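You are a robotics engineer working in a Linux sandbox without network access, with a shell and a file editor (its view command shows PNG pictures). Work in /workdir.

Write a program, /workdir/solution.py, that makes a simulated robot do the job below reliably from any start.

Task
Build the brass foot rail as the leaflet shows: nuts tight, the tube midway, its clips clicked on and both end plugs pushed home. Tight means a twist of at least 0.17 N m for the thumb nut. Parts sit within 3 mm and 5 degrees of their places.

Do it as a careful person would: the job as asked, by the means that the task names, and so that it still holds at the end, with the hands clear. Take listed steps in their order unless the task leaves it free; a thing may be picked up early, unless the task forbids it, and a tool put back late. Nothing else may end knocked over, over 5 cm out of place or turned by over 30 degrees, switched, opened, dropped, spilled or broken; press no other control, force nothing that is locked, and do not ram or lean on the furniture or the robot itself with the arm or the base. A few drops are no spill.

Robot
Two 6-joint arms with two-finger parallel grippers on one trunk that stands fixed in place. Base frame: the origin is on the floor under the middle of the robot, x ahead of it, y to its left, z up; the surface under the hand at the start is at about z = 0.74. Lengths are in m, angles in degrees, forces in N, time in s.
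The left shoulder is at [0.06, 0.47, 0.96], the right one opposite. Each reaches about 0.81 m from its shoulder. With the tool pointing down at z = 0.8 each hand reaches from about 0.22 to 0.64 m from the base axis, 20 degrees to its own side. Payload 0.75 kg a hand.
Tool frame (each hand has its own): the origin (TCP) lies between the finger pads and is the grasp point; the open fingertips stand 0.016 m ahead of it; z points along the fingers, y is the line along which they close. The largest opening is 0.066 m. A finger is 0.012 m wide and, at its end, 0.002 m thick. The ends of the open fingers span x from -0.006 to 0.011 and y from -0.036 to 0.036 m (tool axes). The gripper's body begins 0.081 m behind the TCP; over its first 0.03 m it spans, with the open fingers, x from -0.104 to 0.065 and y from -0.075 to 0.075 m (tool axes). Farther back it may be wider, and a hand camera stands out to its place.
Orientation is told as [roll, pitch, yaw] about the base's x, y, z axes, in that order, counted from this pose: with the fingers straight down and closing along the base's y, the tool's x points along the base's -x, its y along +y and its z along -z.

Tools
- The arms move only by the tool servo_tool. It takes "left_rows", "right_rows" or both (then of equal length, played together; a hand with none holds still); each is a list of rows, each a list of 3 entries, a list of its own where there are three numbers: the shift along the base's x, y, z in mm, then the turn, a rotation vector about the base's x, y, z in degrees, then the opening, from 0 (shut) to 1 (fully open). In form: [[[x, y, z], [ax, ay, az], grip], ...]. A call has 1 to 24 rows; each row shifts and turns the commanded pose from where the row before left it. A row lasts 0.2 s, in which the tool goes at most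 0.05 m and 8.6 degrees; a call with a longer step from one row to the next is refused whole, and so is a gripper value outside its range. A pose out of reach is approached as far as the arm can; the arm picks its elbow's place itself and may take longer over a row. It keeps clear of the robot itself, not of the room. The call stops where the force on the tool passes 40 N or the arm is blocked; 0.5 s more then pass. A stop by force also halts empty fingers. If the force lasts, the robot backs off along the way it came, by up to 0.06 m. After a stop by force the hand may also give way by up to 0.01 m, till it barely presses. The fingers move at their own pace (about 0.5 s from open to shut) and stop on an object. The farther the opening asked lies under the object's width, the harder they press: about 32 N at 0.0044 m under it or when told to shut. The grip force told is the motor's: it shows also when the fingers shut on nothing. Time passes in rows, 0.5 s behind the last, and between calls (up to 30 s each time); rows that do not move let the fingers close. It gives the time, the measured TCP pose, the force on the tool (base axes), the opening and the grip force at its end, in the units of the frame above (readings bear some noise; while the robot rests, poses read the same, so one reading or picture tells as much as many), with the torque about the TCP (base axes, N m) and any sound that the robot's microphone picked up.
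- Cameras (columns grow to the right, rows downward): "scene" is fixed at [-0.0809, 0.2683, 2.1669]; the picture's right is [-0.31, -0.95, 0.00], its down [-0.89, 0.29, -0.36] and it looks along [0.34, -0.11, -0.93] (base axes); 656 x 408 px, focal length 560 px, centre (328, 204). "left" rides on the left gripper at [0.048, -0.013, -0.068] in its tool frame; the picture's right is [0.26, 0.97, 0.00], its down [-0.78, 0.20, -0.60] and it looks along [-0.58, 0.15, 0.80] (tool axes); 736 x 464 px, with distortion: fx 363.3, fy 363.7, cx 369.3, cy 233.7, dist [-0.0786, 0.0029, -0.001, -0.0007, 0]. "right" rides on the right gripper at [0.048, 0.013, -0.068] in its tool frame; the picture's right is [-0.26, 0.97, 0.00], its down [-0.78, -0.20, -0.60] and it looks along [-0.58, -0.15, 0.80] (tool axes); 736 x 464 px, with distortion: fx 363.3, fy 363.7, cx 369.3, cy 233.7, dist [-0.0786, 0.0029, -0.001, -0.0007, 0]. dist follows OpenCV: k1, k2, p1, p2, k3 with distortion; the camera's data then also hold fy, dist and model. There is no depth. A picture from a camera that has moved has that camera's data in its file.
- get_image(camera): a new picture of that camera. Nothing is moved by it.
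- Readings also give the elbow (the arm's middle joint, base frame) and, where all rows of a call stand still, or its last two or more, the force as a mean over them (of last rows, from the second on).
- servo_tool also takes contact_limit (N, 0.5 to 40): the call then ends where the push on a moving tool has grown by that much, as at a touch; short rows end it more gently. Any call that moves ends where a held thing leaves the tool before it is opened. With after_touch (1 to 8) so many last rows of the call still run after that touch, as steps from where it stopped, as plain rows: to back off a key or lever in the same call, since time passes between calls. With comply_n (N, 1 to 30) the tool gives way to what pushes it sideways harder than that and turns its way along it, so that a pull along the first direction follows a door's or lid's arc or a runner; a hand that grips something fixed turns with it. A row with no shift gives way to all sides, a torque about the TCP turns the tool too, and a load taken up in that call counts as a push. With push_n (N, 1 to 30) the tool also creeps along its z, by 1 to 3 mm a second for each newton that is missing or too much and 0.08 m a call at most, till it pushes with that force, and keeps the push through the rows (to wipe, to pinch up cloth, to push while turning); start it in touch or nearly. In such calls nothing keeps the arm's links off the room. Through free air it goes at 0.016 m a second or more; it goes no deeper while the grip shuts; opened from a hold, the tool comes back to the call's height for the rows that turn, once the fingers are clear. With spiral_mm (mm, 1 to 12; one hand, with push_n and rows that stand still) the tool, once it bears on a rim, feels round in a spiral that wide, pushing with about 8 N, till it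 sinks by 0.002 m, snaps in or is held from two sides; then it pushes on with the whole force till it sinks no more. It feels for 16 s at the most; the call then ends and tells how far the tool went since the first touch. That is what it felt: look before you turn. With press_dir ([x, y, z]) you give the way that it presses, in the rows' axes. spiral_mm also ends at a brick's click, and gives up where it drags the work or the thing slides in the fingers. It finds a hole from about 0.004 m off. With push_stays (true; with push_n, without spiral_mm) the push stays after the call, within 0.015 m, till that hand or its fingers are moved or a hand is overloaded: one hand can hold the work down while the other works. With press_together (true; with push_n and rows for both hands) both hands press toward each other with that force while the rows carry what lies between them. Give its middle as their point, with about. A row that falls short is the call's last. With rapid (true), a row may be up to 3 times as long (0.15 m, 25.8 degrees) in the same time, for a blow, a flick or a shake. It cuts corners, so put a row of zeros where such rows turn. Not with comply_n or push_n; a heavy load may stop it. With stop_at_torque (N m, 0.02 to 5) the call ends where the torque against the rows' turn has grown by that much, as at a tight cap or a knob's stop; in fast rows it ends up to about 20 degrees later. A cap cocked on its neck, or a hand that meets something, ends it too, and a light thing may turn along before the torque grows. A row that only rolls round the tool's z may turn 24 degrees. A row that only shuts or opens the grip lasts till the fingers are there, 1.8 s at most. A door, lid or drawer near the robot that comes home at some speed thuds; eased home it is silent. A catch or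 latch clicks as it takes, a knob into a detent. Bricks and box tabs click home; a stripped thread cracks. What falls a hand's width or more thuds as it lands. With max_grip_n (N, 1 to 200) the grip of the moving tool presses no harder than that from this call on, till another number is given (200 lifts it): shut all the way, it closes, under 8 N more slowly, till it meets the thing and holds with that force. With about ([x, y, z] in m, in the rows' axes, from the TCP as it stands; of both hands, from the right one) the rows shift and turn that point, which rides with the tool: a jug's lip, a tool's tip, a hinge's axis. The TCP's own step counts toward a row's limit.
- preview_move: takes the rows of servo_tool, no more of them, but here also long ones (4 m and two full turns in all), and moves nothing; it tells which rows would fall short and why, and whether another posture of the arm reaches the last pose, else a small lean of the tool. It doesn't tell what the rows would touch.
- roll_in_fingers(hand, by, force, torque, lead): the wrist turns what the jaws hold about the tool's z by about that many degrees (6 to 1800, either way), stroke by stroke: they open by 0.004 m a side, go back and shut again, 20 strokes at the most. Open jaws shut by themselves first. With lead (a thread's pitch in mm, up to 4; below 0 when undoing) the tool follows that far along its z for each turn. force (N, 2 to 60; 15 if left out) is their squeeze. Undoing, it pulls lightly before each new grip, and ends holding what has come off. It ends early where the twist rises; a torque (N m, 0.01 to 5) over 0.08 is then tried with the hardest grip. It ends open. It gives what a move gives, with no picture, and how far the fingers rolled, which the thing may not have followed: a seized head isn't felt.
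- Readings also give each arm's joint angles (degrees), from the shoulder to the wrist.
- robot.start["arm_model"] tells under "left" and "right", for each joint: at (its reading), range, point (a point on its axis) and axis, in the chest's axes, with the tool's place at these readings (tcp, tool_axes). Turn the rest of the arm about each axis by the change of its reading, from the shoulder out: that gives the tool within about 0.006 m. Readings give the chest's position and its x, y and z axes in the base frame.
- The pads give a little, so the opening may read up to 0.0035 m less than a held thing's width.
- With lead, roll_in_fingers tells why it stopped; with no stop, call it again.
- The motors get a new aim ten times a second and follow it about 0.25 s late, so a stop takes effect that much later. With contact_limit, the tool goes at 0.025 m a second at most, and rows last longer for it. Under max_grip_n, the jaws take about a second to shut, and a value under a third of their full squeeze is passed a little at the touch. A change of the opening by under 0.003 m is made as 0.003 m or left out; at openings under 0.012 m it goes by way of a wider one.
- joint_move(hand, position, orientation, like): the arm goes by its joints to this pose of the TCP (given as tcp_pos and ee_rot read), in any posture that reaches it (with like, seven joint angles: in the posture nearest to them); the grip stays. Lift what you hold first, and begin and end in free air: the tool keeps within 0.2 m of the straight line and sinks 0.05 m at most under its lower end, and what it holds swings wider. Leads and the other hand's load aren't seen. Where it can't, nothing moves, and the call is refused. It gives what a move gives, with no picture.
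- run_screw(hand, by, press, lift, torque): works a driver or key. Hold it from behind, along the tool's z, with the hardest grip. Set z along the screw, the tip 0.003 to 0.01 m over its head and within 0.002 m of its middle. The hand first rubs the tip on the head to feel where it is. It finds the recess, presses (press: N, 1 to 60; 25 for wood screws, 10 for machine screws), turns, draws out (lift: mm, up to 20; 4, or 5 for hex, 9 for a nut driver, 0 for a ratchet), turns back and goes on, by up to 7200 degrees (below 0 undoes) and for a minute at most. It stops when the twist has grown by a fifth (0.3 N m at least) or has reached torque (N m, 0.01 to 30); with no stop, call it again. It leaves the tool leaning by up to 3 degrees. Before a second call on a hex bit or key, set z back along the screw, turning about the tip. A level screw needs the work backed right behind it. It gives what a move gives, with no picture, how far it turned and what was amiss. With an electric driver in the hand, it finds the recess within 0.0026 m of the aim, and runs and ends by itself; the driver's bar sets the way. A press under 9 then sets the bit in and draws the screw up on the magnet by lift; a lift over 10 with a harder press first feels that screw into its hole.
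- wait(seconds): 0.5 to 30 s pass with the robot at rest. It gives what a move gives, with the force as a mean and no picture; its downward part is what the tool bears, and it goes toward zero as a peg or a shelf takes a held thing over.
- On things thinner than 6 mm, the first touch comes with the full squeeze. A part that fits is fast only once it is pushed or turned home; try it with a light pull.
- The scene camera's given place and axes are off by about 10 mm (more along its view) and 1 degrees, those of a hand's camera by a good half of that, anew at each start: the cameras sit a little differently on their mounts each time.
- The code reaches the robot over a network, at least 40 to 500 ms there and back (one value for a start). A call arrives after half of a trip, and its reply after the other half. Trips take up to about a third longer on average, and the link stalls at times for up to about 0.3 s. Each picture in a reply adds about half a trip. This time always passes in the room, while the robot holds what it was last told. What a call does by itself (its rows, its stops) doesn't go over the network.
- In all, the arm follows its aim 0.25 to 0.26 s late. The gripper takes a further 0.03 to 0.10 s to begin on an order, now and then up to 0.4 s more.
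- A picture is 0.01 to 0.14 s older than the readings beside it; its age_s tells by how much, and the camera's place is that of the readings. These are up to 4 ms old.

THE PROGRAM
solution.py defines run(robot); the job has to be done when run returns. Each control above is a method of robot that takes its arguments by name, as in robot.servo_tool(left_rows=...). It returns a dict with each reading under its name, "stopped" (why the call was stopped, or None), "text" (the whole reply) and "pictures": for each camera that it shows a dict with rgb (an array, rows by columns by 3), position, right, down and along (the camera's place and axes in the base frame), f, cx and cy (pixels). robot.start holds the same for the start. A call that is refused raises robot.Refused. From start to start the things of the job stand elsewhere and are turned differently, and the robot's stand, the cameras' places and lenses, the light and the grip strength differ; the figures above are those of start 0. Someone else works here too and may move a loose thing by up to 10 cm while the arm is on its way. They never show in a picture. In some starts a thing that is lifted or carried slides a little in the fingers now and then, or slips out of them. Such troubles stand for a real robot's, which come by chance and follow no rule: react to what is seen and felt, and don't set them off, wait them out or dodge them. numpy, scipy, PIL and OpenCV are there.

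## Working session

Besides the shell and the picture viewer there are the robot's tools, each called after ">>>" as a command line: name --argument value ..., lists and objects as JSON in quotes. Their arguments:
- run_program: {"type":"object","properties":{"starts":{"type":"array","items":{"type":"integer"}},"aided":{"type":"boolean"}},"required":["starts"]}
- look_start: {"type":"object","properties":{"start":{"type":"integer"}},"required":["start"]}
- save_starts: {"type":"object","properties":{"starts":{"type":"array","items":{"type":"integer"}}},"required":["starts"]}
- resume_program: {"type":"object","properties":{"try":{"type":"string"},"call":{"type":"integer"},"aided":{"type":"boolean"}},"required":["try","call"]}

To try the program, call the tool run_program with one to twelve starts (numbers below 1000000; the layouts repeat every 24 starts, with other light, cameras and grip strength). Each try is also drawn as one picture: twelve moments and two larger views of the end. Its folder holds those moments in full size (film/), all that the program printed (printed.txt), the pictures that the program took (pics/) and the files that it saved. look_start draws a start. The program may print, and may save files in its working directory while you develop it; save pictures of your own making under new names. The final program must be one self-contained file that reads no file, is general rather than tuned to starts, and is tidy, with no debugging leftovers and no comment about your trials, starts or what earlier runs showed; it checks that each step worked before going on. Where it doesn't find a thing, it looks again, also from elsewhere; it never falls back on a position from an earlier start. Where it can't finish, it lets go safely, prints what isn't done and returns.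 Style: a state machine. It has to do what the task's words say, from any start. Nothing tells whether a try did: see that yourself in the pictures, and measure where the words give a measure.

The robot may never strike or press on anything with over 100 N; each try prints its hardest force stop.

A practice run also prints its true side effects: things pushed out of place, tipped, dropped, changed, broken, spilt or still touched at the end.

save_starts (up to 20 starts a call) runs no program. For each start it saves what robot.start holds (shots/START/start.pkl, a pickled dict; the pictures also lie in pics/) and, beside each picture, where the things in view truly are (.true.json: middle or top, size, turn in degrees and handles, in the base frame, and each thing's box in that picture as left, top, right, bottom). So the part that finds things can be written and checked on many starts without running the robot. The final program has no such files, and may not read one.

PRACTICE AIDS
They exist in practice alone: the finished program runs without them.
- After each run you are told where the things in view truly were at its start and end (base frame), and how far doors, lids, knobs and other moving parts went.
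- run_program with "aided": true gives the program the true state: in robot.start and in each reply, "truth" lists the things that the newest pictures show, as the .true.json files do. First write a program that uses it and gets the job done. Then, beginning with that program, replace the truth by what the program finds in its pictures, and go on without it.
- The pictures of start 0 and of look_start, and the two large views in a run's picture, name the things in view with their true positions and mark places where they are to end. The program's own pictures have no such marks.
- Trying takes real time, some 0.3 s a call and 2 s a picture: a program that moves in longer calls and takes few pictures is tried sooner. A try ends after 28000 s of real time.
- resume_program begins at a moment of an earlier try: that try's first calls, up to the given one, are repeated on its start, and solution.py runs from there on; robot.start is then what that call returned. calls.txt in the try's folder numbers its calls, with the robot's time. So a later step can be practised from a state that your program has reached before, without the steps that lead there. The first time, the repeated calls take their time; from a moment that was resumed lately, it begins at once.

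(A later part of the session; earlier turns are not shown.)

```bash
cd /workdir; cat src/60_carry.py src/70_nuts.py
```

```text
# ---------------------------------------------------------------- picking up, putting down and fitting

def approach(rig, arm, part, T, opening):
    """Brings the hand before a loose part and looks again; gives the motion by which the part lies otherwise than thought."""
    before = part.T
    park(rig, rig.other(arm))
    rig.travel({arm: backed(T, 0.055)}, opening)
    rig.last_seen = part.p
    part.loosen([4, 4, 0, 0, 0, 0 if part.kind in ROUND else 5])
    share = observe(rig, rig.picture(arm)).get(part, 0)
    log('  approach', part.kind, arm.name, round(share, 2), gap(before, part.T) / U)
    if share < 0.3:
        if part in rig.parts:
            rig.forget(part)
        raise Trouble(f"the {part.kind} is not where it was")
    motion = part.T @ inv(before)
    if strain(arm, motion @ T, planning=False) + crowding(rig.room(part), [motion @ T], opening, -0.5 * MM, -4 * MM) == np.inf:
        raise Trouble(f"the hand has no room at the {part.kind}")
    return motion


def grasp(rig, leg):
    arm, hold, part = leg.arm, leg.hold, leg.part
    T = approach(rig, arm, part, leg.grasp, hold.opening) @ leg.grasp
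    rig.glide(arm, backed(T, 0.022))
    rig.settle({arm: backed(T, 0.022)}, (1.5, 1.5, 2.5), tries=3)
    rig.glide(arm, shifted(T, EZ * 0.5 * MM))
    rig.settle({arm: shifted(T, EZ * 0.5 * MM)}, (1, 1, 1), tries=4)
    log('  at', gap(T, arm.T) / U)
    rig.set_grip(0, arm)
    log('  width', arm.width, gap(T, arm.T) / U)
    if abs(arm.width + 0.0015 - hold.width) > 0.005:
        rig.set_grip(hold.opening, arm)
        part.loosen([5, 5, 0, 0, 0, 0 if part.kind in ROUND else 8])
        raise Trouble(f"the fingers missed the {part.kind}")
    local = inv(T) @ part.T
    local[[0, 2], 3] = (inv(arm.T) @ part.T)[[0, 2], 3]
    part.put(local, [0.6, 0.3, 0.6, 0.5, 0.7, 0.5], arm)
    arm.held, arm.hold, arm.weight, part.merit = part, hold, WEIGHT[part.kind], 0.55
    rig.glide(arm, arm.true_at(rig.raised(arm, arm.q, 0.045, max(0.585, arm.linkage.stretch(arm.T)))), rest=2)
    check_hold(rig, arm)


def see_hold(rig, picture, references=()):
    """Measures how the part sits in the fingers, and how the hand stands to some fitted things; tells whether it could.

    That the part has slid a little, or far, is believed only where it explains the picture clearly better.
    """
    arm, model = picture.camera.parent, rig.model
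    part, x, P, trials = arm.held, model.x, model.P, []
    before = part.local
    for slide, sink, tip, doubt in ((0.15, 0, 0.2, 0), (1.5, 1.5, 3, 0.1), (2.5, 6, 10, 0.15)):
        model.x, model.P = x.copy(), P.copy()
        part.loosen([slide, slide / 5, slide, tip / 4, tip, tip / 4])
        part.loosen_along(arm.T[2, :3] * [1, 0, 1] * sink)
        share = rig.measure(picture, [part, *references], 0.25)[part]
        log('    trial', slide, round(share, 2), gap(before, part.local) / U)
        if not trials or part.shape.distance(carry(inv(part.local), [PAD]))[0] < 3 * MM:
            trials.append((share - doubt, share, model.x, model.P))
        if sink and max(trial[0] for trial in trials) > 0.75 * part.merit:
            break
    _, share, model.x, model.P = max(trials, key=lambda trial: trial[0])
    log('  hold', part.kind, round(share, 2), gap(before, part.local) / U, 'width', arm.width)
    part.share = share
    if share > 0.27:
        arm.hold.tool, part.merit = inv(part.local), max(share, 0.45)
    return share > 0.27


def check_hold(rig, arm, references=()):
    if not see_hold(rig, rig.picture(arm), references):
        raise Trouble(f"the {arm.held.kind} can't be made out in the fingers")


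def tool_for(arm, T_part):
    """The tool's pose that gives the held part this pose."""
    return T_part @ inv(arm.held.local)


def turn_frame(arm, T_part, T_tool):
    """Takes that likeness of the held part for its frame which has pose T_part when the tool is at T_tool."""
    part = arm.held
    if T_tool is None:
        raise Trouble(f"the {part.kind} is not held so that it can be set in place")
    part.base = part.base @ min(likenesses(part.kind), key=lambda like: norm(gap(T_tool @ part.local @ like, T_part)[3:]))
    arm.hold.tool = inv(part.local)


def release(rig, arm, opening, T_part, spread, parent=None):
    """Opens the fingers and draws the hand back from the part, which is taken to lie at T_part."""
    part, arm.held, arm.weight = arm.held, None, 0.0
    part.put(T_part if parent is None else inv(parent.T) @ T_part, spread, parent)
    rig.last_seen = part.p
    rig.set_grip(opening, arm)
    rig.glide(arm, backed(arm.T, 0.055), rest=2)


def put_down(rig, arm, rest):
    part = arm.held
    turn_frame(arm, rest, best_reach(arm, rig.room(), part.kind, rest, arm.hold, planning=False)[1])
    rig.travel({arm: shifted(tool_for(arm, rest), EZ * 0.03)})
    picture = rig.picture(arm)
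    if see_hold(rig, picture):
        observe(rig, picture)
    else:
        rig.dropped.add(part.kind)
    if rig.room().gap_to(carry(rest, footprint(part)), table=False) < 2 * MM:
        raise Trouble(f"the spot for the {part.kind} is not free")
    rig.glide(arm, shifted(tool_for(arm, rest), EZ * 0.008))
    arm.weight = 0.0
    rig.glide(arm, tool_for(arm, rest), push=-1.5 * EZ, speed=0.15)
    log('  put down', gap(rest, part.T) / U)
    part.merit = 0.3
    release(rig, arm, arm.hold.opening, flat_pose(*part.p[:2], rest[2, 3], yaw_of(part.T)),
            [3, 3, 0.1, 0.05, 0.05, 0 if part.kind in ROUND else 3])


def put_aside(rig, arm):
    """Sets a held part down on a free spot."""
    part, room = arm.held, rig.room()
    rests = [(best_reach(arm, room, part.kind, rest, arm.hold)[0], rest)
             for rest in itertools.islice(resting_places(rig, part, [room], 0.02, arm, arm), 60)]
    cost, rest = min(rests, key=lambda option: option[0], default=(np.inf, None))
    if cost == np.inf:
        raise Trouble(f"there is no spot for the {part.kind}")
    put_down(rig, arm, rest)


def let_go(rig):
    """Lowers what the hands hold onto whatever is below, opens them and draws them back."""
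    arms = [arm for arm in rig.arms if arm.held is not None]
    part, room = arms[0].held, rig.room()
    points = carry(part.T, part.shape.hull)
    fall = next(d for d in np.arange(0, 1, 2 * MM) if room.gap_to(points - EZ * d) < MM
                or min(room.arm_gap(arm, arm.joints_for(shifted(arm.T, -EZ * d)), arm.width, None) for arm in arms) < MM)
    rig.glide_all({arm: shifted(arm.T, -EZ * fall) for arm in arms}, speed=0.2, may_stop=True)
    rig.lose(part)
    rig.set_grip(arms[0].hold.opening, *arms)
    rig.glide_all({arm: backed(arm.T, 0.055) for arm in arms})


def draw_nearer(rig, drag):
    arm, part = drag.arm, drag.part
    hole = carry(part.T, drag.hole)
    shift = carry(approach(rig, arm, part, drag.poses[0], 0), hole) - hole
    poses = [shifted(T, shift) for T in drag.poses]
    rig.glide(arm, shifted(poses[0], EZ * 0.006))
    rig.settle({arm: shifted(poses[0], EZ * 0.006)}, (0.8, 0.8, 1.5), FINGERTIP.mean(0))
    rig.glide(arm, poses[0], push=-2 * EZ, speed=0.15)
    log('  hooked', gap(poses[0], arm.T) / U)
    rig.play(rig.lines({arm: poses[1:]}, pushes={arm: -2.5 * EZ}, rest=1), 0.12)
    log('  drawn', gap(poses[-1], arm.T) / U)
    part.put(shifted(drag.end, shift), [8, 8, 0.1, 0.05, 0.05, 0 if part.kind in ROUND else 10])
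    rig.last_seen = part.p
    rig.dropped.add(part.kind)
    rig.glide(arm, shifted(arm.T, EZ * 0.012), rest=0)
    rig.glide(arm, backed(arm.T, 0.06), rest=2)
    observe(rig, rig.picture(arm))


def line_up(rig, arm, place, out):
    """Holds the part that far before its place, and looks at both."""
    T = tool_for(arm, place.at(out))
    if strain(arm, T, planning=False) == np.inf:
        raise Trouble(f"the {place.kind} has turned too far in the fingers")
    (rig.glide(arm, T, rest=2) if norm(arm.p - T[:3, 3]) < 0.025 else rig.travel({arm: T}))
    if place.kind == "plug":
        place.host.part.loosen([1.5, 0, 0, 0, 0, 0])
    check_hold(rig, arm, rig.fitted_near(place.at()[:3, 3]))


def fit(rig, arm, place):
    """Threads the held part onto its studs or into its seat and lets it go there."""
    part = arm.held
    turn_frame(arm, place.at(), place.reach(arm, rig.room(), arm.hold, planning=False)[1])
    line_up(rig, arm, place, place.clear + 0.024)
    entered = max(place.clear - 0.008, place.short)
    slack, veer = 0.6 + 0.9 * np.abs(place.axis), np.zeros(3)
    for x, y in ((0, 0), (0, 0), (0, 1), (0, -1), (1, 0), (-1, 0), (1, 1), (-1, -1), (1, -1), (-1, 1)):
        line_up(rig, arm, place, place.clear + 0.007)

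        def tool_at(out):
            return tool_for(arm, place.at(out) @ pose(np.array([x, y, 0]) * 1.1 * MM - veer))

        ok = rig.settle({arm: tool_at(place.clear + 0.003)}, slack, part.local[:3, 3])
        log('  settled', ok, gap(place.at(), part.T) / U)
        rig.glide(arm, tool_at(entered), push=0 * EZ, speed=0.15, rest=2)
        log('  entered', gap(place.at(), part.T) / U)
        check_hold(rig, arm, rig.fitted_near(place.at()[:3, 3]))
        miss, angle = place.miss(part)
        log('  miss', miss / MM, angle / DEG, 'want', entered / MM)
        if miss[2] < (entered + place.clear) / 2 and norm(miss[:2]) < 3 * MM and angle < 5 * DEG:
            break
        veer = np.clip(miss * [0.3, 0.3, 0], -1.3 * MM, 1.3 * MM)
    else:
        rig.glide(arm, shifted(arm.T, place.axis * 0.03))
        raise Trouble(f"the {place.kind} does not go into its place")
    if place.kind != "plug":
        arm.weight = 0.0
    if entered > place.short:
        rig.glide(arm, tool_at(place.short), push=-place.axis * (place.kind != "plug"), speed=0.2, rest=2)
        log('  home', gap(place.at(), part.T) / U)
    place.part, place.tries, place.turns = part, 0, 0.0
    release(rig, arm, place.opening(arm.hold), place.at(place.short), [0.6, 0.6, 0.6, 0.3, 0.3, 0.3], place.base)
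    check_place(rig, arm, place)


def see_seat(rig, picture, place):
    """Measures a fitted part; tells whether the picture shows it in its seat."""
    part = place.part
    part.loosen(np.r_[0.3 + 2.5 * np.abs(place.home[:3, 2]), [0.3] * 3])
    shares = rig.measure(picture, rig.fitted_near(part.p), 0.25)
    miss, angle = place.miss(part)
    play = 1 + max(miss[2], 0) / 0.01
    log('  check', place.kind, [(p.kind, round(s, 2)) for p, s in shares.items()], miss / MM, angle / DEG)
    return shares[part] > 0.25 and miss[2] < place.most and norm(miss[:2]) < 3 * MM * play and angle < 5 * DEG * play


def check_place(rig, arm, place):
    """Gives how far a fitted part is from home. One that no view shows in its seat counts as loose again."""
    part, stand = place.part, arm.T
    picture = rig.picture(arm)
    if see_seat(rig, picture, place):
        return place.miss(part)[0][2]
    views = [view_of(rig, arm, *part.p[:2], distance, swing, part.p[2])
             for distance, swing in ((0.18, 0), (0.2, 50), (0.2, -50), (0.27, 20), (0.3, -20))]
    for view in [view for view in views if view is not None][:2]:
        rig.travel({arm: view})
        picture = rig.picture(arm)
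        if see_seat(rig, picture, place):
            rig.travel({arm: stand})
            return place.miss(part)[0][2]
    place.part, place.finished, rig.last_seen = None, False, part.p
    rig.dropped.add(place.kind)
    part.put(part.T, [3, 3, 4, 4, 4, 4])
    if rig.measure(picture, [part], 0.3)[part] < 0.3:
        rig.forget(part)
    raise Trouble(f"the {place.kind} is not in its place")




# ---------------------------------------------------------------- turning the nuts

STROKE_OPENING, PITCH = 27.5 * MM, 1 * MM


class Stroke:
    """A clockwise turn of the hand about a stud, from one bearing to another."""

    def __init__(self, cost, arm, hold, first, last):
        self.cost, self.arm, self.hold, self.first, self.last = cost, arm, hold, first, last

    def poses(self, seat):
        count = 2 + int((self.last - self.first) / (16 * DEG))
        return [seat @ pose(R=turn(-EZ * a)) @ self.hold.tool for a in np.linspace(self.first, self.last, count)]


def plan_stroke(rig, nut, seat):
    """The longest stroke, with room to spare, that an arm can make round a nut on its seat."""
    room, step = rig.room(nut), 3 * DEG
    best = Stroke(np.inf, None, None, 0, 0)
    for lean in sorted(range(-60, 61, 6), key=abs):
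        if best.cost < 1 + (lean / 40) ** 2:
            break
        hold = Hold((0, 0, 9.2 + min(abs(lean), 30) / 15), EY, 21.6, lean)
        poses = [seat @ pose(R=turn(-EZ * i * step)) @ hold.tool for i in range(120)]
        for arm in rig.arms:
            costs, rolls = np.array([strain(arm, T) for T in poses]) / 2, np.zeros(120)
            for i in np.flatnonzero(costs < np.inf):
                upper = carry(poses[i], (FINGER_SKIN + FINGER_SIDE * STROKE_OPENING / 2)[FINGER_SKIN[:, 2] < 0])
                spare = min(room.gap_to(upper), room.body_gap(poses[i]) + 0.004)
                costs[i] += max(1 - spare / 0.004, 0) ** 2 * 4 if spare > -0.003 else np.inf
                rolls[i] = arm.joints_for(poses[i])[5]
            costs[np.abs(rolls - np.roll(rolls, 1)) > 4] = np.inf
            for count in range(4, 56):
                spans = costs[(np.arange(120)[:, None] + np.arange(count + 1)) % 120]
                total = 50 / count + 0.5 * (spans.mean(1) + spans.max(1)) + (lean / 40) ** 2
                if total.min() < best.cost:
                    best = Stroke(total.min(), arm, hold, total.argmin() * step, (total.argmin() + count) * step)
    if best.arm is None:
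        raise Trouble("no hand has room to turn the nut")
    return best


def straddle(rig, arm, T):
    """Sets the slightly open fingers down on both sides of a nut."""
    for _ in range(3):
        rig.glide(arm, backed(T, 0.014))
        rig.settle({arm: backed(T, 0.014)}, (1, 1, 2), tries=4)
        rig.glide(arm, T, push=0 * EZ, speed=0.2, rest=2)
        log('  straddle', gap(T, arm.T) / U)
        if norm(arm.p - T[:3, 3]) < 5 * MM:
            return
    raise Trouble("the fingers don't go down round the nut")


def turn_nut(rig, arm, poses, limit, fast):
    """Grips the nut and turns it through the poses; gives the angle, and whether the twist reached its limit."""
    rig.settle({arm: poses[0]}, (1.2, 1.2, 1.2), tries=3)
    start = arm.T
    course = [(arm.command, 0)] + rig.lines({arm: poses[1:]}, 0, {arm: -EZ}, rest=1, pace=17 * DEG)[arm][1:]
    stopped = rig.play({arm: course}, 1.0 if fast else 0.25, True, rapid=fast, stop_at_torque=limit)
    angle, width = norm(gap(start, arm.T)[3:]), arm.width
    log('    stroke', round(angle / DEG), 'of', round(norm(gap(poses[0], poses[-1])[3:]) / DEG), limit, 'from', gap(poses[0], start)[:3] / MM, 'w', width,
        'M', arm.torque, 'end', (carry(arm.T, PAD) - carry(poses[0], PAD)) / MM)
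    if not 0.016 < width < 0.026 or stopped and "torque" not in stopped:
        rig.set_grip(STROKE_OPENING, arm)
        raise Trouble("the fingers lost the nut")
    return angle, bool(stopped)


def turn_back(rig, arm, poses):
    """Opens the fingers a little and goes back to the first of the poses."""
    opening = [(arm.command_for(arm.joints_for(poses[-1])), STROKE_OPENING)] * 2
    back = rig.lines({arm: poses[-2::-1]}, STROKE_OPENING, rest=1, pace=17 * DEG)[arm]
    rig.play({arm: opening + back}, rapid=True)


def work_nut(rig, stroke, place, limits, fast):
    """Looks at a nut, then makes a stroke for each limit of the twist; gives its height and whether a limit was reached."""
    arm = stroke.arm

    def left():
        return max(THREAD_Z - PLATE_Z - place.turns * PITCH, 0)

    rig.travel({arm: backed(stroke.poses(place.at())[0], 0.045)}, STROKE_OPENING)
    place.part.put(shifted(place.home, EZ * left()), [0.5, 0.5, 0, 0.2, 0.2, 0], rig.board)
    height = check_place(rig, arm, place)
    log('  height', round(height / MM, 1), 'turns', round(place.turns, 2), truth_near(rig, 'nut', place.part.p))
    straddle(rig, arm, stroke.poses(place.at(left() / 3))[0])
    for limit in limits:
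        poses = stroke.poses(place.at(left() / 3))[:None if fast else 5]
        angle, firm = turn_nut(rig, arm, poses, limit, fast)
        place.turns += angle / (2 * np.pi)
        if firm:
            rig.set_grip(STROKE_OPENING, arm)
            break
        turn_back(rig, arm, poses)
    rig.glide(arm, backed(arm.T, 0.03), push=0 * EZ, rest=0)
    return height, firm


def tighten_nut(rig, place):
    """Runs a nut down its stud, then pulls it on till it stands well over the twist that is asked for."""
    stroke = plan_stroke(rig, place.part, place.at())
    log('stroke', stroke.arm.name, stroke.hold.lean, round(stroke.first / DEG), round(stroke.last / DEG), round(stroke.cost, 1))
    park(rig, rig.other(stroke.arm))
    strokes = 1 + int(3.6 * 2 * np.pi / (stroke.last - stroke.first))
    for _ in range(5):
        if work_nut(rig, stroke, place, [0.2] * strokes, True)[1] or place.turns > 7:
            height, firm = work_nut(rig, stroke, place, (0.3, 0.28, 0.24, 0.2), False)
            down, slipping = height < 3.5 * MM, place.turns > 10
            if firm and (down or place.turns > 5) or down and slipping:
                return
    raise Trouble("the nut does not come tight")
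```

```bash
cd /workdir; cat src/80_tube.py src/90_job.py; cat dev/aided.py dev/build.py
```

```text
# ---------------------------------------------------------------- the tube, its clips and its plugs

def tube_holds(rig, tube, seat):
    """For each arm, the best hold near its end of the tube, both where it lies and on its seat."""
    room, holds = rig.room(tube), {}
    for arm in rig.arms:
        best = np.inf, None
        for x, roll, lean in itertools.product((188, 200, 172), range(0, 51, 10), (0, 10, 20, 30, 40)):
            hold = Hold((arm.side * x, 0, 0), -arm.side * EY, 38, -lean, (roll / 45) ** 2 + abs(x - 188) / 15, -4)
            hold.tool = pose(EZ * TUBE_RADIUS, turn(-EX * roll * DEG)) @ hold.tool
            poses = [T @ hold.tool for T in (tube.T, seat)]
            cost = hold.cost + sum(strain(arm, T) + strain(arm, shifted(T, EZ * 0.035)) + 0.3 * strain(arm, backed(T, 0.055)) for T in poses)
            if cost < best[0]:
                cost += crowding(room, poses + [backed(T, 0.025) for T in poses], hold.opening)
                best = min(best, (cost, hold), key=lambda option: option[0])
        if best[1] is None:
            raise Trouble("a hand can't get at the tube")
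        holds[arm] = best[1]
        log('  tube hold', arm.name, round(best[0], 1), best[1].lean, best[1].tool[:3, 3] / MM, best[1].tool[:3, 2])
    return holds


def grasp_tube(rig, tube, seat):
    if tube.T[:3, 0] @ seat[:3, 0] < 0:
        tube.base = tube.base @ pose(R=turn(EZ * np.pi))
    holds = tube_holds(rig, tube, seat)

    def poses(back):
        return {arm: backed(tube.T @ hold.tool, back) for arm, hold in holds.items()}

    rig.travel(poses(0.055), Arm.OPENING - 0.008)
    tube.loosen([3, 3, 0.5, 0, 0, 0.5])
    before = tube.T
    shares = [observe(rig, rig.picture(arm)).get(tube, 0) for arm in rig.arms]
    log('  tube seen', shares, gap(before, tube.T) / U)
    if min(shares) < 0.25:
        if tube in rig.parts:
            rig.forget(tube)
        raise Trouble("the tube is not where it was")
    if norm(gap(before, tube.T)[:3]) > 0.01:
        raise Trouble("the tube lies otherwise than thought")
    rig.glide_all(poses(0.03))
    rig.settle(poses(0.03), (1.5, 1.5, 2.5), tries=3)
    rig.glide_all(poses(0))
    rig.settle(poses(0), (1, 1, 1.2), tries=3)
    rig.set_grip(0, *rig.arms)
    log('  width', [arm.width for arm in rig.arms], [gap(T, arm.T) / U for arm, T in poses(0).items()])
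    if any(abs(arm.width + 0.0015 - 2 * TUBE_RADIUS) > 0.005 for arm in rig.arms):
        rig.set_grip(holds[rig.left].opening, *rig.arms)
        raise Trouble("the fingers missed the tube")
    for arm, hold in holds.items():
        hold.tool = inv(tube.T) @ arm.T
        arm.held, arm.hold, arm.weight = tube, hold, WEIGHT["tube"] / 2


def move_tube(rig, way, push=None, speed=0.4):
    """Carries the tube in both hands through some poses."""
    tube, pushes = rig.left.held, None if push is None else dict.fromkeys(rig.arms, push)
    way = [between(A, B, share) for A, B in zip([tube.T] + way, way)
           for share in np.linspace(0, 1, 2 + int(norm(gap(A, B)[3:]) / 0.1))[1:]]
    try:
        rig.play(rig.lines({arm: [T @ arm.hold.tool for T in way] for arm in rig.arms}, pushes=pushes, rest=2), speed)
    finally:
        if tube in rig.parts:
            misses = [arm.p - (way[-1] @ arm.hold.tool)[:3, 3] for arm in rig.arms]
            tube.put(shifted(way[-1], np.mean(misses, 0)), [2, 2, 2, 0.3, 0.3, 0.3])


def lay_tube(rig, place):
    tube = rig.loose("tube")[0]
    grasp_tube(rig, tube, place.at())
    over = place.at(0.036)
    move_tube(rig, [shifted(tube.T, EZ * (over[2, 3] - tube.p[2])), over])
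    for out in (0.024, 0.01):
        tube.loosen([2, 3, 2, 0.3, 0, 0.3])
        shares = [rig.measure(rig.picture(arm), [tube] + rig.fitted_near(arm.p)) for arm in rig.arms]
        log('  tube over', [[(p.kind, round(s, 2)) for p, s in share.items()] for share in shares], gap(place.at(), tube.T) / U)
        for arm in rig.arms:
            arm.hold.tool = inv(tube.T) @ arm.T
        move_tube(rig, [place.at(out)])
        if norm(place.miss(tube)[0][:2]) < 2.5 * MM:
            break
    for arm in rig.arms:
        arm.weight = 0.0
    move_tube(rig, [place.at()], -EZ, 0.2)
    log('  tube down', gap(place.at(), tube.T) / U)
    place.part, rig.left.held, rig.right.held = tube, None, None
    tube.put(place.home, [2, 0.5, 0.5, 0, 0.1, 0.1], rig.board)
    rig.set_grip(rig.left.hold.opening, *rig.arms)
    rig.glide_all({arm: backed(arm.T, 0.055) for arm in rig.arms}, rest=2)
    check_tube(rig, place)


def check_tube(rig, place):
    """Measures the tube in its saddles by both cameras; gives how far it lies off midway."""
    tube = place.part
    tube.loosen([4, 0.3, 0.5, 0, 0.1, 0.1])
    shares = [rig.measure(rig.picture(arm), rig.fitted_near(arm.p, 0.15))[tube] for arm in rig.arms]
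    miss, angle = place.miss(tube)
    log('  check tube', shares, miss / MM, angle / DEG, truth_near(rig, 'tube', tube.p))
    if max(shares) < 0.25 or norm(miss[1:]) > 3 * MM or abs(miss[0]) > 0.03:
        place.part, place.finished = None, False
        rig.forget(tube)
        raise Trouble("the tube is not in its saddles")
    return miss[0]


def press_clip(rig, place):
    """Presses a clip down by the shut fingertips till it clicks."""
    clip, room = place.part, rig.room(place.part)
    stances = list(itertools.product(range(-30, 31, 10), range(9, 50, 3), (0, 180)))
    hooks = {arm: best_hook(arm, room, carry(place.at(MM), EZ * CLIP_TOP), stances, 0) for arm in rig.arms}
    arm = min(hooks, key=lambda arm: hooks[arm][0])
    if hooks[arm][1] is None:
        raise Trouble("no hand can press the clip")
    relation = inv(place.at()) @ hooks[arm][1]
    park(rig, rig.other(arm))
    rig.travel({arm: backed(hooks[arm][1], 0.05)}, 0)
    out = check_place(rig, arm, place)
    T, clicks = place.at() @ relation, rig.clicks
    rig.glide(arm, shifted(T, EZ * (out + 0.005)))
    rig.settle({arm: shifted(T, EZ * (out + 0.005))}, (1, 1, 2), FINGERTIP.mean(0), tries=4)
    for force in (2, 8, 12, 16, 20, 24, 28):
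        stopped = rig.glide(arm, T, push=-EZ * force, speed=0.25, rest=2, may_stop=True)
        log('  press', hooks[arm][2], force, gap(T, arm.T) / U, arm.force, 'offset', norm(gap(arm.linkage.forward(arm.command), arm.linkage.forward(arm.q))[:3]))
        if stopped or rig.clicks > clicks or norm(gap(T, arm.T)[:3]) > 0.012:
            break
    rig.glide(arm, shifted(T, EZ * 0.01), push=0 * EZ)
    rig.glide(arm, backed(arm.T, 0.045), push=0 * EZ)
    rig.anchor(arm)
    check_place(rig, arm, place)


def plug_pushers(rig, plugs):
    """For each arm, its plug's place and the pose, in that place's frame, of the shut fingertips on the plug's cap."""
    room, pushers = rig.room(plugs[0].base, *[place.part for place in plugs]), {}
    for arm, place in zip((rig.right, rig.left), plugs):
        holds = [Hold((0, 0, PLUG_HEIGHT / MM), EY, 0, lean, abs(lean) / 20, 8.3) for lean in (0, 8, -8, 16, -16, 24, -24)]
        options = [(best_reach(arm, room, "plug", place.at(), hold, place.axis * 0.02, MM), hold.cost) for hold in holds]
        (_, T), _ = min(options, key=lambda option: option[0][0] + option[1])
        if T is None:
            raise Trouble("a hand can't get at its end plug")
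        pushers[arm] = place, inv(place.at()) @ T
    return pushers


def press_plugs(rig, tube_place, plugs):
    """Presses both plugs home against each other, then slides the tube midway between the fingertips."""
    pushers = plug_pushers(rig, plugs)

    def poses(out=0.0):
        return {arm: place.at(out) @ relation for arm, (place, relation) in pushers.items()}

    def pushes(force):
        return {arm: -place.axis * force for arm, (place, _) in pushers.items()}

    def off_midway():
        return np.mean([arm.p - T[:3, 3] for arm, T in poses().items()], 0) @ along + tube_place.miss(tube_place.part)[0][0]

    along = rig.board.T[:3, 0]
    rig.travel(poses(0.045), 0)
    tube_place.part.loosen([2, 0, 0, 0, 0, 0])
    out = max([check_place(rig, arm, place) for arm, (place, _) in pushers.items()])
    rig.glide_all(poses(max(out, 0) + 0.005))
    rig.settle(poses(max(out, 0) + 0.005), (1, 2, 1), FINGERTIP.mean(0), tries=4)
    goals = {arm: shifted(T, -along * tube_place.miss(tube_place.part)[0][0]) for arm, T in poses().items()}
    for force in (3, 8, 13, 18, 24):
        commands = {arm: arm.command_for(arm.q, 0, push) for arm, push in pushes(force).items()}
        if max(norm(gap(arm.linkage.forward(q), arm.linkage.forward(arm.q))[:3]) for arm, q in commands.items()) > 0.05:
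            break
        stopped = rig.glide_all(goals, pushes=pushes(force), speed=0.25, rest=2, may_stop=True)
        log('  press', force, [gap(T, arm.T)[:3] / MM for arm, T in goals.items()], [arm.force for arm in goals])
        if stopped or max(norm(np.cross(arm.p - T[:3, 3], along)) for arm, T in goals.items()) > 0.01:
            break
    extra = 0.0
    for _ in range(7):
        rig.glide_all({arm: shifted(T, along * extra) for arm, T in goals.items()}, pushes=pushes(4), speed=0.2, rest=2)
        log('  shift', extra / MM, off_midway() / MM)
        if abs(off_midway()) < 0.6 * MM:
            break
        extra = np.clip(extra - off_midway(), -0.02, 0.02)
    tube_place.part.base = shifted(tube_place.part.base, EX * (off_midway() - tube_place.miss(tube_place.part)[0][0]))
    rig.glide_all(poses(0.03), pushes=pushes(0), speed=0.3)
    for arm, (place, _) in pushers.items():
        place.part.put(inv(place.base.T) @ place.at(), [1, 0.3, 0.3, 0.3, 0.3, 0.3], place.base)
        arm.adrift = True


def view_ends(rig, place):
    """Points both cameras down at the tube's ends."""
    ends = {arm: carry(place.at(), (arm.side * (TUBE_HALF - 0.03), 0, TUBE_RADIUS)) for arm in rig.arms}
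    views = {arm: view_of(rig, arm, x, y, 0.19, 0, z) for arm, (x, y, z) in ends.items()}
    rig.travel({arm: view_of(rig, arm, *ends[arm][:2], 0.3) if T is None else T for arm, T in views.items()}, Arm.OPENING)


# ---------------------------------------------------------------- the job

class Job:
    """The state machine: each state is a method that gives the name of the next one."""

    def __init__(self, robot):
        self.rig, self.places, self.place, self.leg = Rig(robot), [], None, None
        self.clearings, self.setbacks, self.most_done = 0, 0, 0

    def places_of(self, kind):
        return [place for place in self.places if place.kind == kind]

    def find_board(self):
        rig = self.rig
        calibrate_cameras(rig)
        for _ in range(3):
            found = find_from_above(rig, [kind for kind in ("board", "tube", "leaflet")
                                          if not any(body.kind == kind for body in rig.parts + rig.obstacles)])
            if {"board", "tube", "leaflet"} <= {body.kind for body in rig.parts + rig.obstacles}:
                break
            park(rig, *rig.arms)
        if rig.board is None:
            raise Trouble("the board can't be seen")
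        survey(rig)
        for tube in rig.loose("tube"):
            rig.obstacles.append(Part(rig.model, "tube rests"))
            rig.obstacles[-1].put(flat_pose(*tube.p[:2], TABLE_Z, yaw_of(tube.T)), [0] * 6)
        self.places = lay_out(rig)
        return "find_parts"

    def find_parts(self):
        rig = self.rig
        if "tube" in missing(rig):
            park(rig, *rig.arms)
            find_from_above(rig, ["tube"])
        search(rig, 20 * np.sin(self.setbacks))
        return "clear"

    def clear(self):
        move = plan_clearing(self.rig, self.places) if self.clearings < 16 else None
        if move is None:
            return "choose"
        self.clearings += 1
        log('clearing', type(move).__name__, move.part.kind, move.part.p, move.arm.name, round(move.cost, 1))
        if isinstance(move, Drag):
            draw_nearer(self.rig, move)
            return "find_parts"
        self.leg = move
        grasp(self.rig, move)
        put_down(self.rig, move.arm, move.rest)
        return "clear"

    def clips_on(self):
        return sum(place.finished for place in self.places_of("clip"))

    def choose(self):
        if self.clips_on() > self.rig.clicks:
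            for place in self.places_of("clip"):
                place.finished, place.tries = False, 0
        self.leg = None
        for place in self.places:
            self.place = place
            if place.part is None:
                return "lay" if place.kind == "tube" else "fetch"
            if place.kind in ("nut", "clip") and not place.finished and place.tries < 3:
                return "tighten" if place.kind == "nut" else "snap"
        return "leave" if all(place.finished for place in self.places_of("plug")) else "press"

    def fetch(self):
        rig, place = self.rig, self.place
        self.leg = leg = plan_leg(rig, place)
        if leg is None:
            raise Trouble(f"no {place.kind} can be picked up")
        log('leg', place.kind, leg.part.p, leg.arm.name, leg.hold.lean, round(leg.hold.width * 1e3), round(leg.cost, 1), None if leg.rest is None else leg.rest[:3, 3])
        grasp(rig, leg)
        if leg.rest is None:
            return "insert"
        put_down(rig, leg.arm, leg.rest)
        return "fetch"

    def insert(self):
        fit(self.rig, next(arm for arm in self.rig.arms if arm.held), self.place)
        self.place.finished = self.place.kind in ("block", "bracket")
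        return "choose"

    def tighten(self):
        self.place.tries += 1
        tighten_nut(self.rig, self.place)
        self.place.finished = True
        return "choose"

    def snap(self):
        self.place.tries += 1
        press_clip(self.rig, self.place)
        if self.rig.clicks <= self.clips_on():
            raise Trouble("the clip did not click")
        self.place.finished = True
        return "choose"

    def lay(self):
        if not self.rig.loose("tube"):
            raise Trouble("the tube can't be seen")
        lay_tube(self.rig, self.place)
        return "choose"

    def press(self):
        press_plugs(self.rig, self.places_of("tube")[0], self.places_of("plug"))
        return "inspect"

    def inspect(self):
        rig, tube, plugs = self.rig, self.places_of("tube")[0], self.places_of("plug")
        view_ends(rig, tube)
        off = check_tube(rig, tube)
        seams = [check_place(rig, arm, place) for arm, place in zip((rig.right, rig.left), plugs)]
        tube.finished = abs(off) < 1.5 * MM
        for place in plugs:
            place.finished = tube.finished and max(seams) < 1.5 * MM
        if not plugs[0].finished:
            raise Trouble("the tube is not midway, or a plug is not home")
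        return "choose"

    def recover(self):
        free_hands(self.rig, self.setbacks % 3 > 0)
        return "find_parts" if self.places else "find_board"

    def leave(self):
        free_hands(self.rig, False)
        park(self.rig, *self.rig.arms)
        return None

    def step(self, state):
        """Runs one state; after too many setbacks with no gain the job is given up."""
        done = sum((place.part is not None) + place.finished for place in self.places)
        if done > self.most_done:
            self.most_done, self.setbacks = done, 0
        try:
            return getattr(self, state)()
        except (Trouble, self.rig.robot.Refused) as trouble:
            print(f"{state}: {trouble}")
            if self.leg is not None:
                self.rig.failed.append((self.leg.arm, self.leg.hold.lean, self.leg.hold.width))
            self.leg, self.setbacks = None, self.setbacks + 1
            return "recover" if self.setbacks < 9 else "leave" if self.setbacks < 12 else None

    def report(self):
        left = [place.kind for place in self.places if not place.finished] if self.places else list(KIT)
        print("not done: " + ", ".join(left) if left else "the foot rail is built")


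def free_hands(rig, with_choice):
    """Draws the hands back from whatever they are at, and sets down what they hold: on a chosen spot, or just below."""
    for arm in rig.arms:
        if arm.held is None:
            if rig.room().finger_gap(arm.T, arm.width) < 0.015:
                rig.glide(arm, backed(arm.T, 0.05), push=0 * EZ)
        elif with_choice and arm.held.kind != "tube":
            rig.glide(arm, shifted(arm.T, EZ * 0.02), push=0 * EZ)
            put_aside(rig, arm)
        else:
            let_go(rig)


def run(robot):
    job, state = Job(robot), "find_board"
    while state:
        state = job.step(state)
    job.report()


import time, pickle, zlib, base64, io
U = np.repeat([MM, DEG], 3)
KIND={'oak block':'block','rail bracket':'bracket','brass tube':'tube','end plug':'plug','thumb nut':'nut','saddle clip':'clip'}
def truth_near(rig,kind,p,r=.03):
    return [(t['centre'],t['yaw'],t.get('tilt'),t['foot_top_z']) for t in (rig.robot.truth or ()) if KIND.get(t['name'])==kind and np.hypot(t['centre'][0]-p[0],t['centre'][1]-p[1])<r]
class _P(pickle.Pickler):
    def persistent_id(s,o):
        if isinstance(o,type) and o.__name__ in ('Job','Rig','Arm','Frame','Part','Model','Place','Hold','Linkage','Lag','Leg'): return ('C',o.__name__)
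        if isinstance(o,Shape): return ('S',[k for k,v in SHAPES.items() if v is o][0])
        if isinstance(o,Rec): return ('R',0)
def save_state(job,state):
    rig=job.rig; rig.reply={k:v for k,v in rig.reply.items() if k not in ('pictures','truth')}
    b=io.BytesIO(); _P(b).dump((job,state,rig.robot.n)); open(f'state_{rig.robot.n}.pkl','wb').write(zlib.compress(b.getvalue()))
def load_state(robot,blob):
    class L(pickle.Unpickler):
        def persistent_load(s,i): return {'C':globals(),'S':SHAPES,'R':[robot]}[i[0]][i[1]]
    job,state,robot.n=L(io.BytesIO(zlib.decompress(blob))).load(); return job,state
CAP=2300
def drive(job,state,until=lambda job,state:False):
    t0=job.rig.reply['clock']
    while state and not until(job,state) and job.rig.reply['clock']<t0+CAP:
        if state!='choose':
            save_state(job,state); log(f'== {state} {job.place.kind+str(job.places.index(job.place)) if job.place else ""} call {job.rig.robot.n} clock {job.rig.reply["clock"]:.0f} cpu {time.process_time():.0f} n {len(job.rig.model.x)}')
        state=job.step(state)
    if state: save_state(job,state); log('== end at',state,'call',job.rig.robot.n)
    return state
def begin(robot):
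    return load_state(robot,base64.b85decode(STATE)) if 'STATE' in globals() else (Job(robot),'find_board')
def run(robot):
    job,state=begin(robot); drive(job,state); job.report()
# build.py final | build.py [state=runs/.../state_x.pkl] [exp.py ...]
import sys,glob,base64
parts=[open(f).read() for f in sorted(glob.glob('/workdir/src/*.py'))]
if sys.argv[1:]!=['final']:
    parts.append(open('/workdir/dev/aided.py').read())
    for a in sys.argv[1:]:
        if a.startswith('state='): parts.append('STATE=%r\n'%base64.b85encode(open(a[6:],'rb').read()))
        else: parts.append(open(a).read())
    parts.append(open('/workdir/dev/rec.py').read())
open('/workdir/solution.py','w').write(''.join(parts))
```

```bash
cd /workdir; ls /tmp/ep | wc -l; ls /tmp/ep | head -5; cat dev/ep.py; cat dev/eo.py; cat dev/eh.py; cat dev/sub.py; cat dev/rec.py; cat dev/ev.sh
```

```text
12
033_start0.pkl
033_start1.pkl
033_start10.pkl
033_start11.pkl
033_start13.pkl
# ep.py: replays run dirs with their own solution.py and stores each see_hold call (state before, picture, refs, truth) -> /tmp/ep/<run>.pkl
import sys,os,glob,pickle,io,zlib
d=os.path.abspath(sys.argv[1]); os.makedirs('/tmp/ep',exist_ok=True); os.makedirs('/tmp/rp',exist_ok=True)
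L={}; exec(open('/workdir/dev/lib.py').read(),L)
src=open(d+'/solution.py').read(); src=src[:src.index('# ---- dev recorder')]
G={'__name__':'sol'}; os.chdir('/tmp/rp'); exec(compile(src,'sol','exec'),G); G['log']=lambda *a:None; G['print']=G['log']
class End(Exception): pass
class Rec:
    class Refused(Exception): pass
    def __init__(s):
        s.R=[e for e in L['loadrec'](d) if e[0]!='note']; s.n=0; s.truth=None; s.start=s.fix(s.R[0][2])
    def fix(s,r):
        r=dict(r); s.truth=r.get('truth',s.truth)
        if 'pictures' in r: r['pictures']={c:L['withrgb'](p) if p['file'] else p for c,p in r['pictures'].items()}
        return r
    def __getattr__(s,n):
        def f(**a):
            if s.n>=s.stop: raise End(f'{s.n} {n}')
            if s.R[s.n+1][0]!=n and n!='get_image': return s.fix([e for e in s.R[:s.n+1] if 'left_tcp_pos' in e[2] and e[0]!='get_image'][-1][2])
            while s.R[s.n+1][0]!=n:
                s.n+=1
                if s.n>=s.stop: raise End(f'{s.n} {n}')
                if 'refused' not in s.R[s.n][2]: s.rig.take(s.R[s.n][2])
            s.n+=1
            if 'refused' in s.R[s.n][2]: raise s.Refused(s.R[s.n][2]['refused'])
            return s.fix(s.R[s.n][2])
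        return f
    def note(s,**a): pass
G['Rec']=Rec; G['save_state']=lambda *a:None
rb=Rec(); out=[]
def dump(obj,rig):
    keep=rig.reply; rig.reply={k:v for k,v in keep.items() if k not in('pictures','truth')}
    b=io.BytesIO(); G['_P'](b).dump(obj); rig.reply=keep; return zlib.compress(b.getvalue())
def wrap(name):
    old=G[name]
    def new(rig,picture,*a):
        arm=picture.camera.parent
        blob=dump((rig,arm,a),rig); r=old(rig,picture,*a)
        out.append(dict(what=name,call=rb.n,blob=blob,held=None if arm.held is None else (id(arm.held),arm.held.kind),result=r if name!='observe' else None))
        return r
    G[name]=new
for n in ('see_hold','observe','see_seat'): wrap(n)
ns=sorted(int(f.split('_')[-1][:-4]) for f in glob.glob(d+'/state_*.pkl'))+[len(rb.R)-1]
for a,b in zip(ns,ns[1:]):
    if d.endswith('19') and a>150: break
    job,state=G['load_state'](rb,open(f'{d}/state_{a}.pkl','rb').read()); rb.stop=b; rb.rig=job.rig
    try:
        if state and state!='tighten': job.step(state)
    except End as e: print('end',state,a,b,e)
print(d,len(out),rb.n,len(rb.R))
pickle.dump(out,open('/tmp/ep/'+os.path.basename(d)+'.pkl','wb'))
# eo.py: share / presence / weakest direction of loose parts in recorded looks; also after shifting them on purpose
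exec(open('/workdir/dev/ed.py').read())
rng=np.random.default_rng(0); out=[]
part_no=int(sys.argv[1])
for name in RUNS[part_no::2]:
    D,R=data(name); tb=np.r_[pickle.load(open('/workdir/dev/boards_true.pkl','rb'))[int(name.split('start')[1])%24],0]
    obs=[e for e in D if e['what']=='observe' and e['call']>26]
    for e in obs[:34]:
        rig,arm,_=unblob(e['blob']); pic=pic_of(rig,arm,R,e['call']); g=np.r_[(rig.board.p-tb)[:2],0]
        ex=Expected(pic,rig.in_sight(arm)); shown=[p for p in rig.loose() if p.kind!='tube' and ex.in_view(p.shape,p.T)>.3]
        if not shown: continue
        target=min(shown,key=lambda p:norm(p.p-arm.p))
        if norm(target.p-arm.p)>.12: target=None
        x,P=rig.model.x.copy(),rig.model.P.copy()
        for neg in (0,1,2) if target else (0,):
            rig.model.x,rig.model.P=x.copy(),P.copy()
            if neg:
                base=target.base; a=rng.uniform(0,6.3); d=rng.uniform(.02,.06)
                sh=np.array([np.cos(a),np.sin(a),0])*d if neg==1 or target.kind in ROUND else target.T[:3,0]*d*rng.choice([-1,1])
                target.base=shifted(base,sh)
            bodies=[target] if neg else shown
            FOUND.clear() if 'FOUND' in globals() else None
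            shares=rig.measure(pic,[rig.board]+bodies,.25); ex=Expected(pic,rig.in_sight(arm))
            for p in bodies:
                c=carry(p.T,p.shape.middle); t=truth_of(R,e['call'],p.kind,c-g,.2)
                err=norm((c-g-t['centre'])[:2])/MM if t else 999
                v=pic.camera.p-c
                out.append((name[9:],e['call'],p.kind,p is target,neg,err,shares[p],ex.presence(p),ex.in_view(p.shape,p.T),np.arcsin(v[2]/norm(v))/DEG,norm(v),getattr(p,'weakest',-1),p.T[2,2]))
            if neg: target.base=base
pickle.dump(out,open(f'/tmp/eo{part_no}.pkl','wb'))
# eh.py kind [variant.py] [v]: re-runs see_hold over recorded episodes, compares with truth
exec(open('/workdir/dev/ed.py').read())
kinds=sys.argv[1].split(',')
for f in sys.argv[2:]:
    if f.endswith('.py'): exec(open(f).read())
only=[a[1:] for a in sys.argv[2:] if a[0]=='@']
def episodes(D):
    ep=[]
    for e in D:
        if e['what']=='see_hold': 
            if ep and (ep[-1]['held'][1]!=e['held'][1]): yield ep; ep=[]
            ep.append(e)
        elif ep and e['held'] is None: yield ep; ep=[]
    if ep: yield ep
ALL=[]; BOARDS=pickle.load(open('/workdir/dev/boards_true.pkl','rb'))
for name in RUNS:
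    if only and name.split('start')[1] not in only: continue
    D,R=data(name)
    for ep in episodes(D):
        if ep[0]['held'][1] not in kinds: continue
        rig,arm,_=unblob(ep[0]['blob']); part=arm.held; n=ep[0]['call']; rows=[]
        truth_board=np.r_[BOARDS[int(name.split('start')[1])%24],0]; gauge=np.r_[(rig.board.p-truth_board)[:2],0]
        if 'reset_hold' in globals(): reset_hold(rig,arm)
        for e in ep[:9]:
            if e is not ep[0] and unblob(e['blob'])[1].name!=arm.name or e['call']-n>14: break
            r2,a2,args=unblob(e['blob'])
            for i in range(n+1,e['call']+1):
                if R[i][0]!='get_image' and 'refused' not in R[i][2]: rig.take(R[i][2])
            if e is not ep[0]: arm.stands_at(a2.linkage.forward(a2.q))
            n=e['call']; refs=rig.fitted_near(part.p) if args and args[0] else ()
            if part.kind=='plug' and refs: [p.loosen([1.5,0,0,0,0,0]) for p in refs if p.kind=='tube']
            pic=pic_of(rig,arm,R,n); first=part.local
            ok=see_hold(rig,pic,refs)
            sh=rig.model.fit([(pic,part)],rig.in_sight(arm),False)[0] if False else getattr(part,'share',0)
            c=carry(part.T,part.shape.middle); t=truth_of(R,n,part.kind,c-gauge)
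            if t and (refs or e is ep[0]):
                tilt=angle_between(part.T[:3,2],EZ)/DEG
                g=np.r_[(rig.board.p-truth_board)[:2],0]
                rows.append((*((c-g-t['centre'])/MM),tilt,t['tilt'],ok,sh,norm(gap(first,part.local)[:3])/MM))
        if len(rows)>2 and np.abs(np.array(rows)[:,2]).max()<40:
            rows=np.array(rows); ALL.append(rows[1:])
            f=lambda r:'%4.1f %4.1f %4.1f t%.0f/%.0f s%.2f'%(r[0],r[1],r[2],r[3],r[4],r[6])
            if 'q' not in sys.argv or np.abs(rows[:,3]-rows[:,4]).max()>3.5 or rows[:,7].max()>2 or not rows[:,5].all(): print(name[9:].rjust(2),ep[0]['call'],part.kind,arm.name[0],str(arm.hold.lean).rjust(3),'| t%.0f/%.0f s%.2f |'%(rows[0,3],rows[0,4],rows[0,6]),f(rows[2]),'|',f(rows[-1]),'J%.1f'%rows[:,7].max(),'NO'*int((rows[:,5]==0).sum()))
A=np.vstack(ALL); B=np.array([r[1] for r in ALL])
for X in (A,B): print('n',len(X),'median',np.median(X[:,:3],0),'sd',X[:,:3].std(0),'tilt rms %.2f'%np.sqrt(((X[:,3]-X[:,4])**2).mean()),'share %.2f p10 %.2f'%(X[:,6].mean(),np.percentile(X[:,6],10)))
def sub(f,a,b):
    f='/workdir/src/'+f; s=open(f).read(); assert s.count(a)==1,(f,a,s.count(a)); open(f,'w').write(s.replace(a,b))
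def cut(f,a,z,b):
    """replace from the start of a up to (not including) z, or the end"""
    f='/workdir/src/'+f; s=open(f).read(); assert s.count(a)==1,(f,a,s.count(a)); i=s.index(a); j=s.index(z,i+1) if z else len(s); open(f,'w').write(s[:i]+b+s[j:])


# ---- dev recorder
import pickle as _pk, time as _time, traceback as _tb
_logf = open('log.txt', 'w')
def log(*a):
    with np.printoptions(suppress=True, linewidth=220, precision=2):
        _logf.write(' '.join(str(x) for x in a) + '\n'); _logf.flush()
print = log
class Rec:
    def __init__(s, robot):
        s._r = robot; s.start = robot.start; s.Refused = robot.Refused; s._f = open('rec.pkl', 'wb'); s.n = 0; s.truth = None
        s._put('start', {}, robot.start)
    def _put(s, n, a, r):
        r = dict(r); s.truth = r.get('truth', s.truth)
        if 'pictures' in r: r['pictures'] = {c: {k: v for k, v in p.items() if k != 'rgb'} for c, p in r['pictures'].items()}
        _pk.dump((n, a, r), s._f); s._f.flush()
    def __getattr__(s, n):
        def f(**a):
            s.n += 1
            try: r = getattr(s._r, n)(**a)
            except s.Refused as e:
                log('REFUSED', n, e); s._put(n, a, {'refused': str(e)}); raise
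            s._put(n, a, r)
            if r.get('clock', 0) > s.start['clock'] + CAP + 300: raise SystemError('cap')
            return r
        return f
    def note(s, **a): _pk.dump(('note', a, {}), s._f)
_run = run
def run(robot):
    try: _run(Rec(robot))
    except Exception:
        log(_tb.format_exc()); raise
#!/bin/bash
# ev.sh RUN: troubles, stops, sounds per start
for d in runs/$1_start*; do echo "--- $d $(grep '^==' $d/log.txt | tail -1 | cut -c1-60)"; awk '/^==/{st=$2" "$3" c"$5" t"$7} /^[a-z_]+: |Traceback|Error|^not done|^the foot|REFUSED/{print "  ["st"] "$0} /STOP/&&!/torque grew/{print "  ["st"] "substr($0,1,110)} /HEARD/&&!/snap/{print "  ["st"] "$0}' $d/log.txt | cut -c1-170 | head -${2:-12}; done
```

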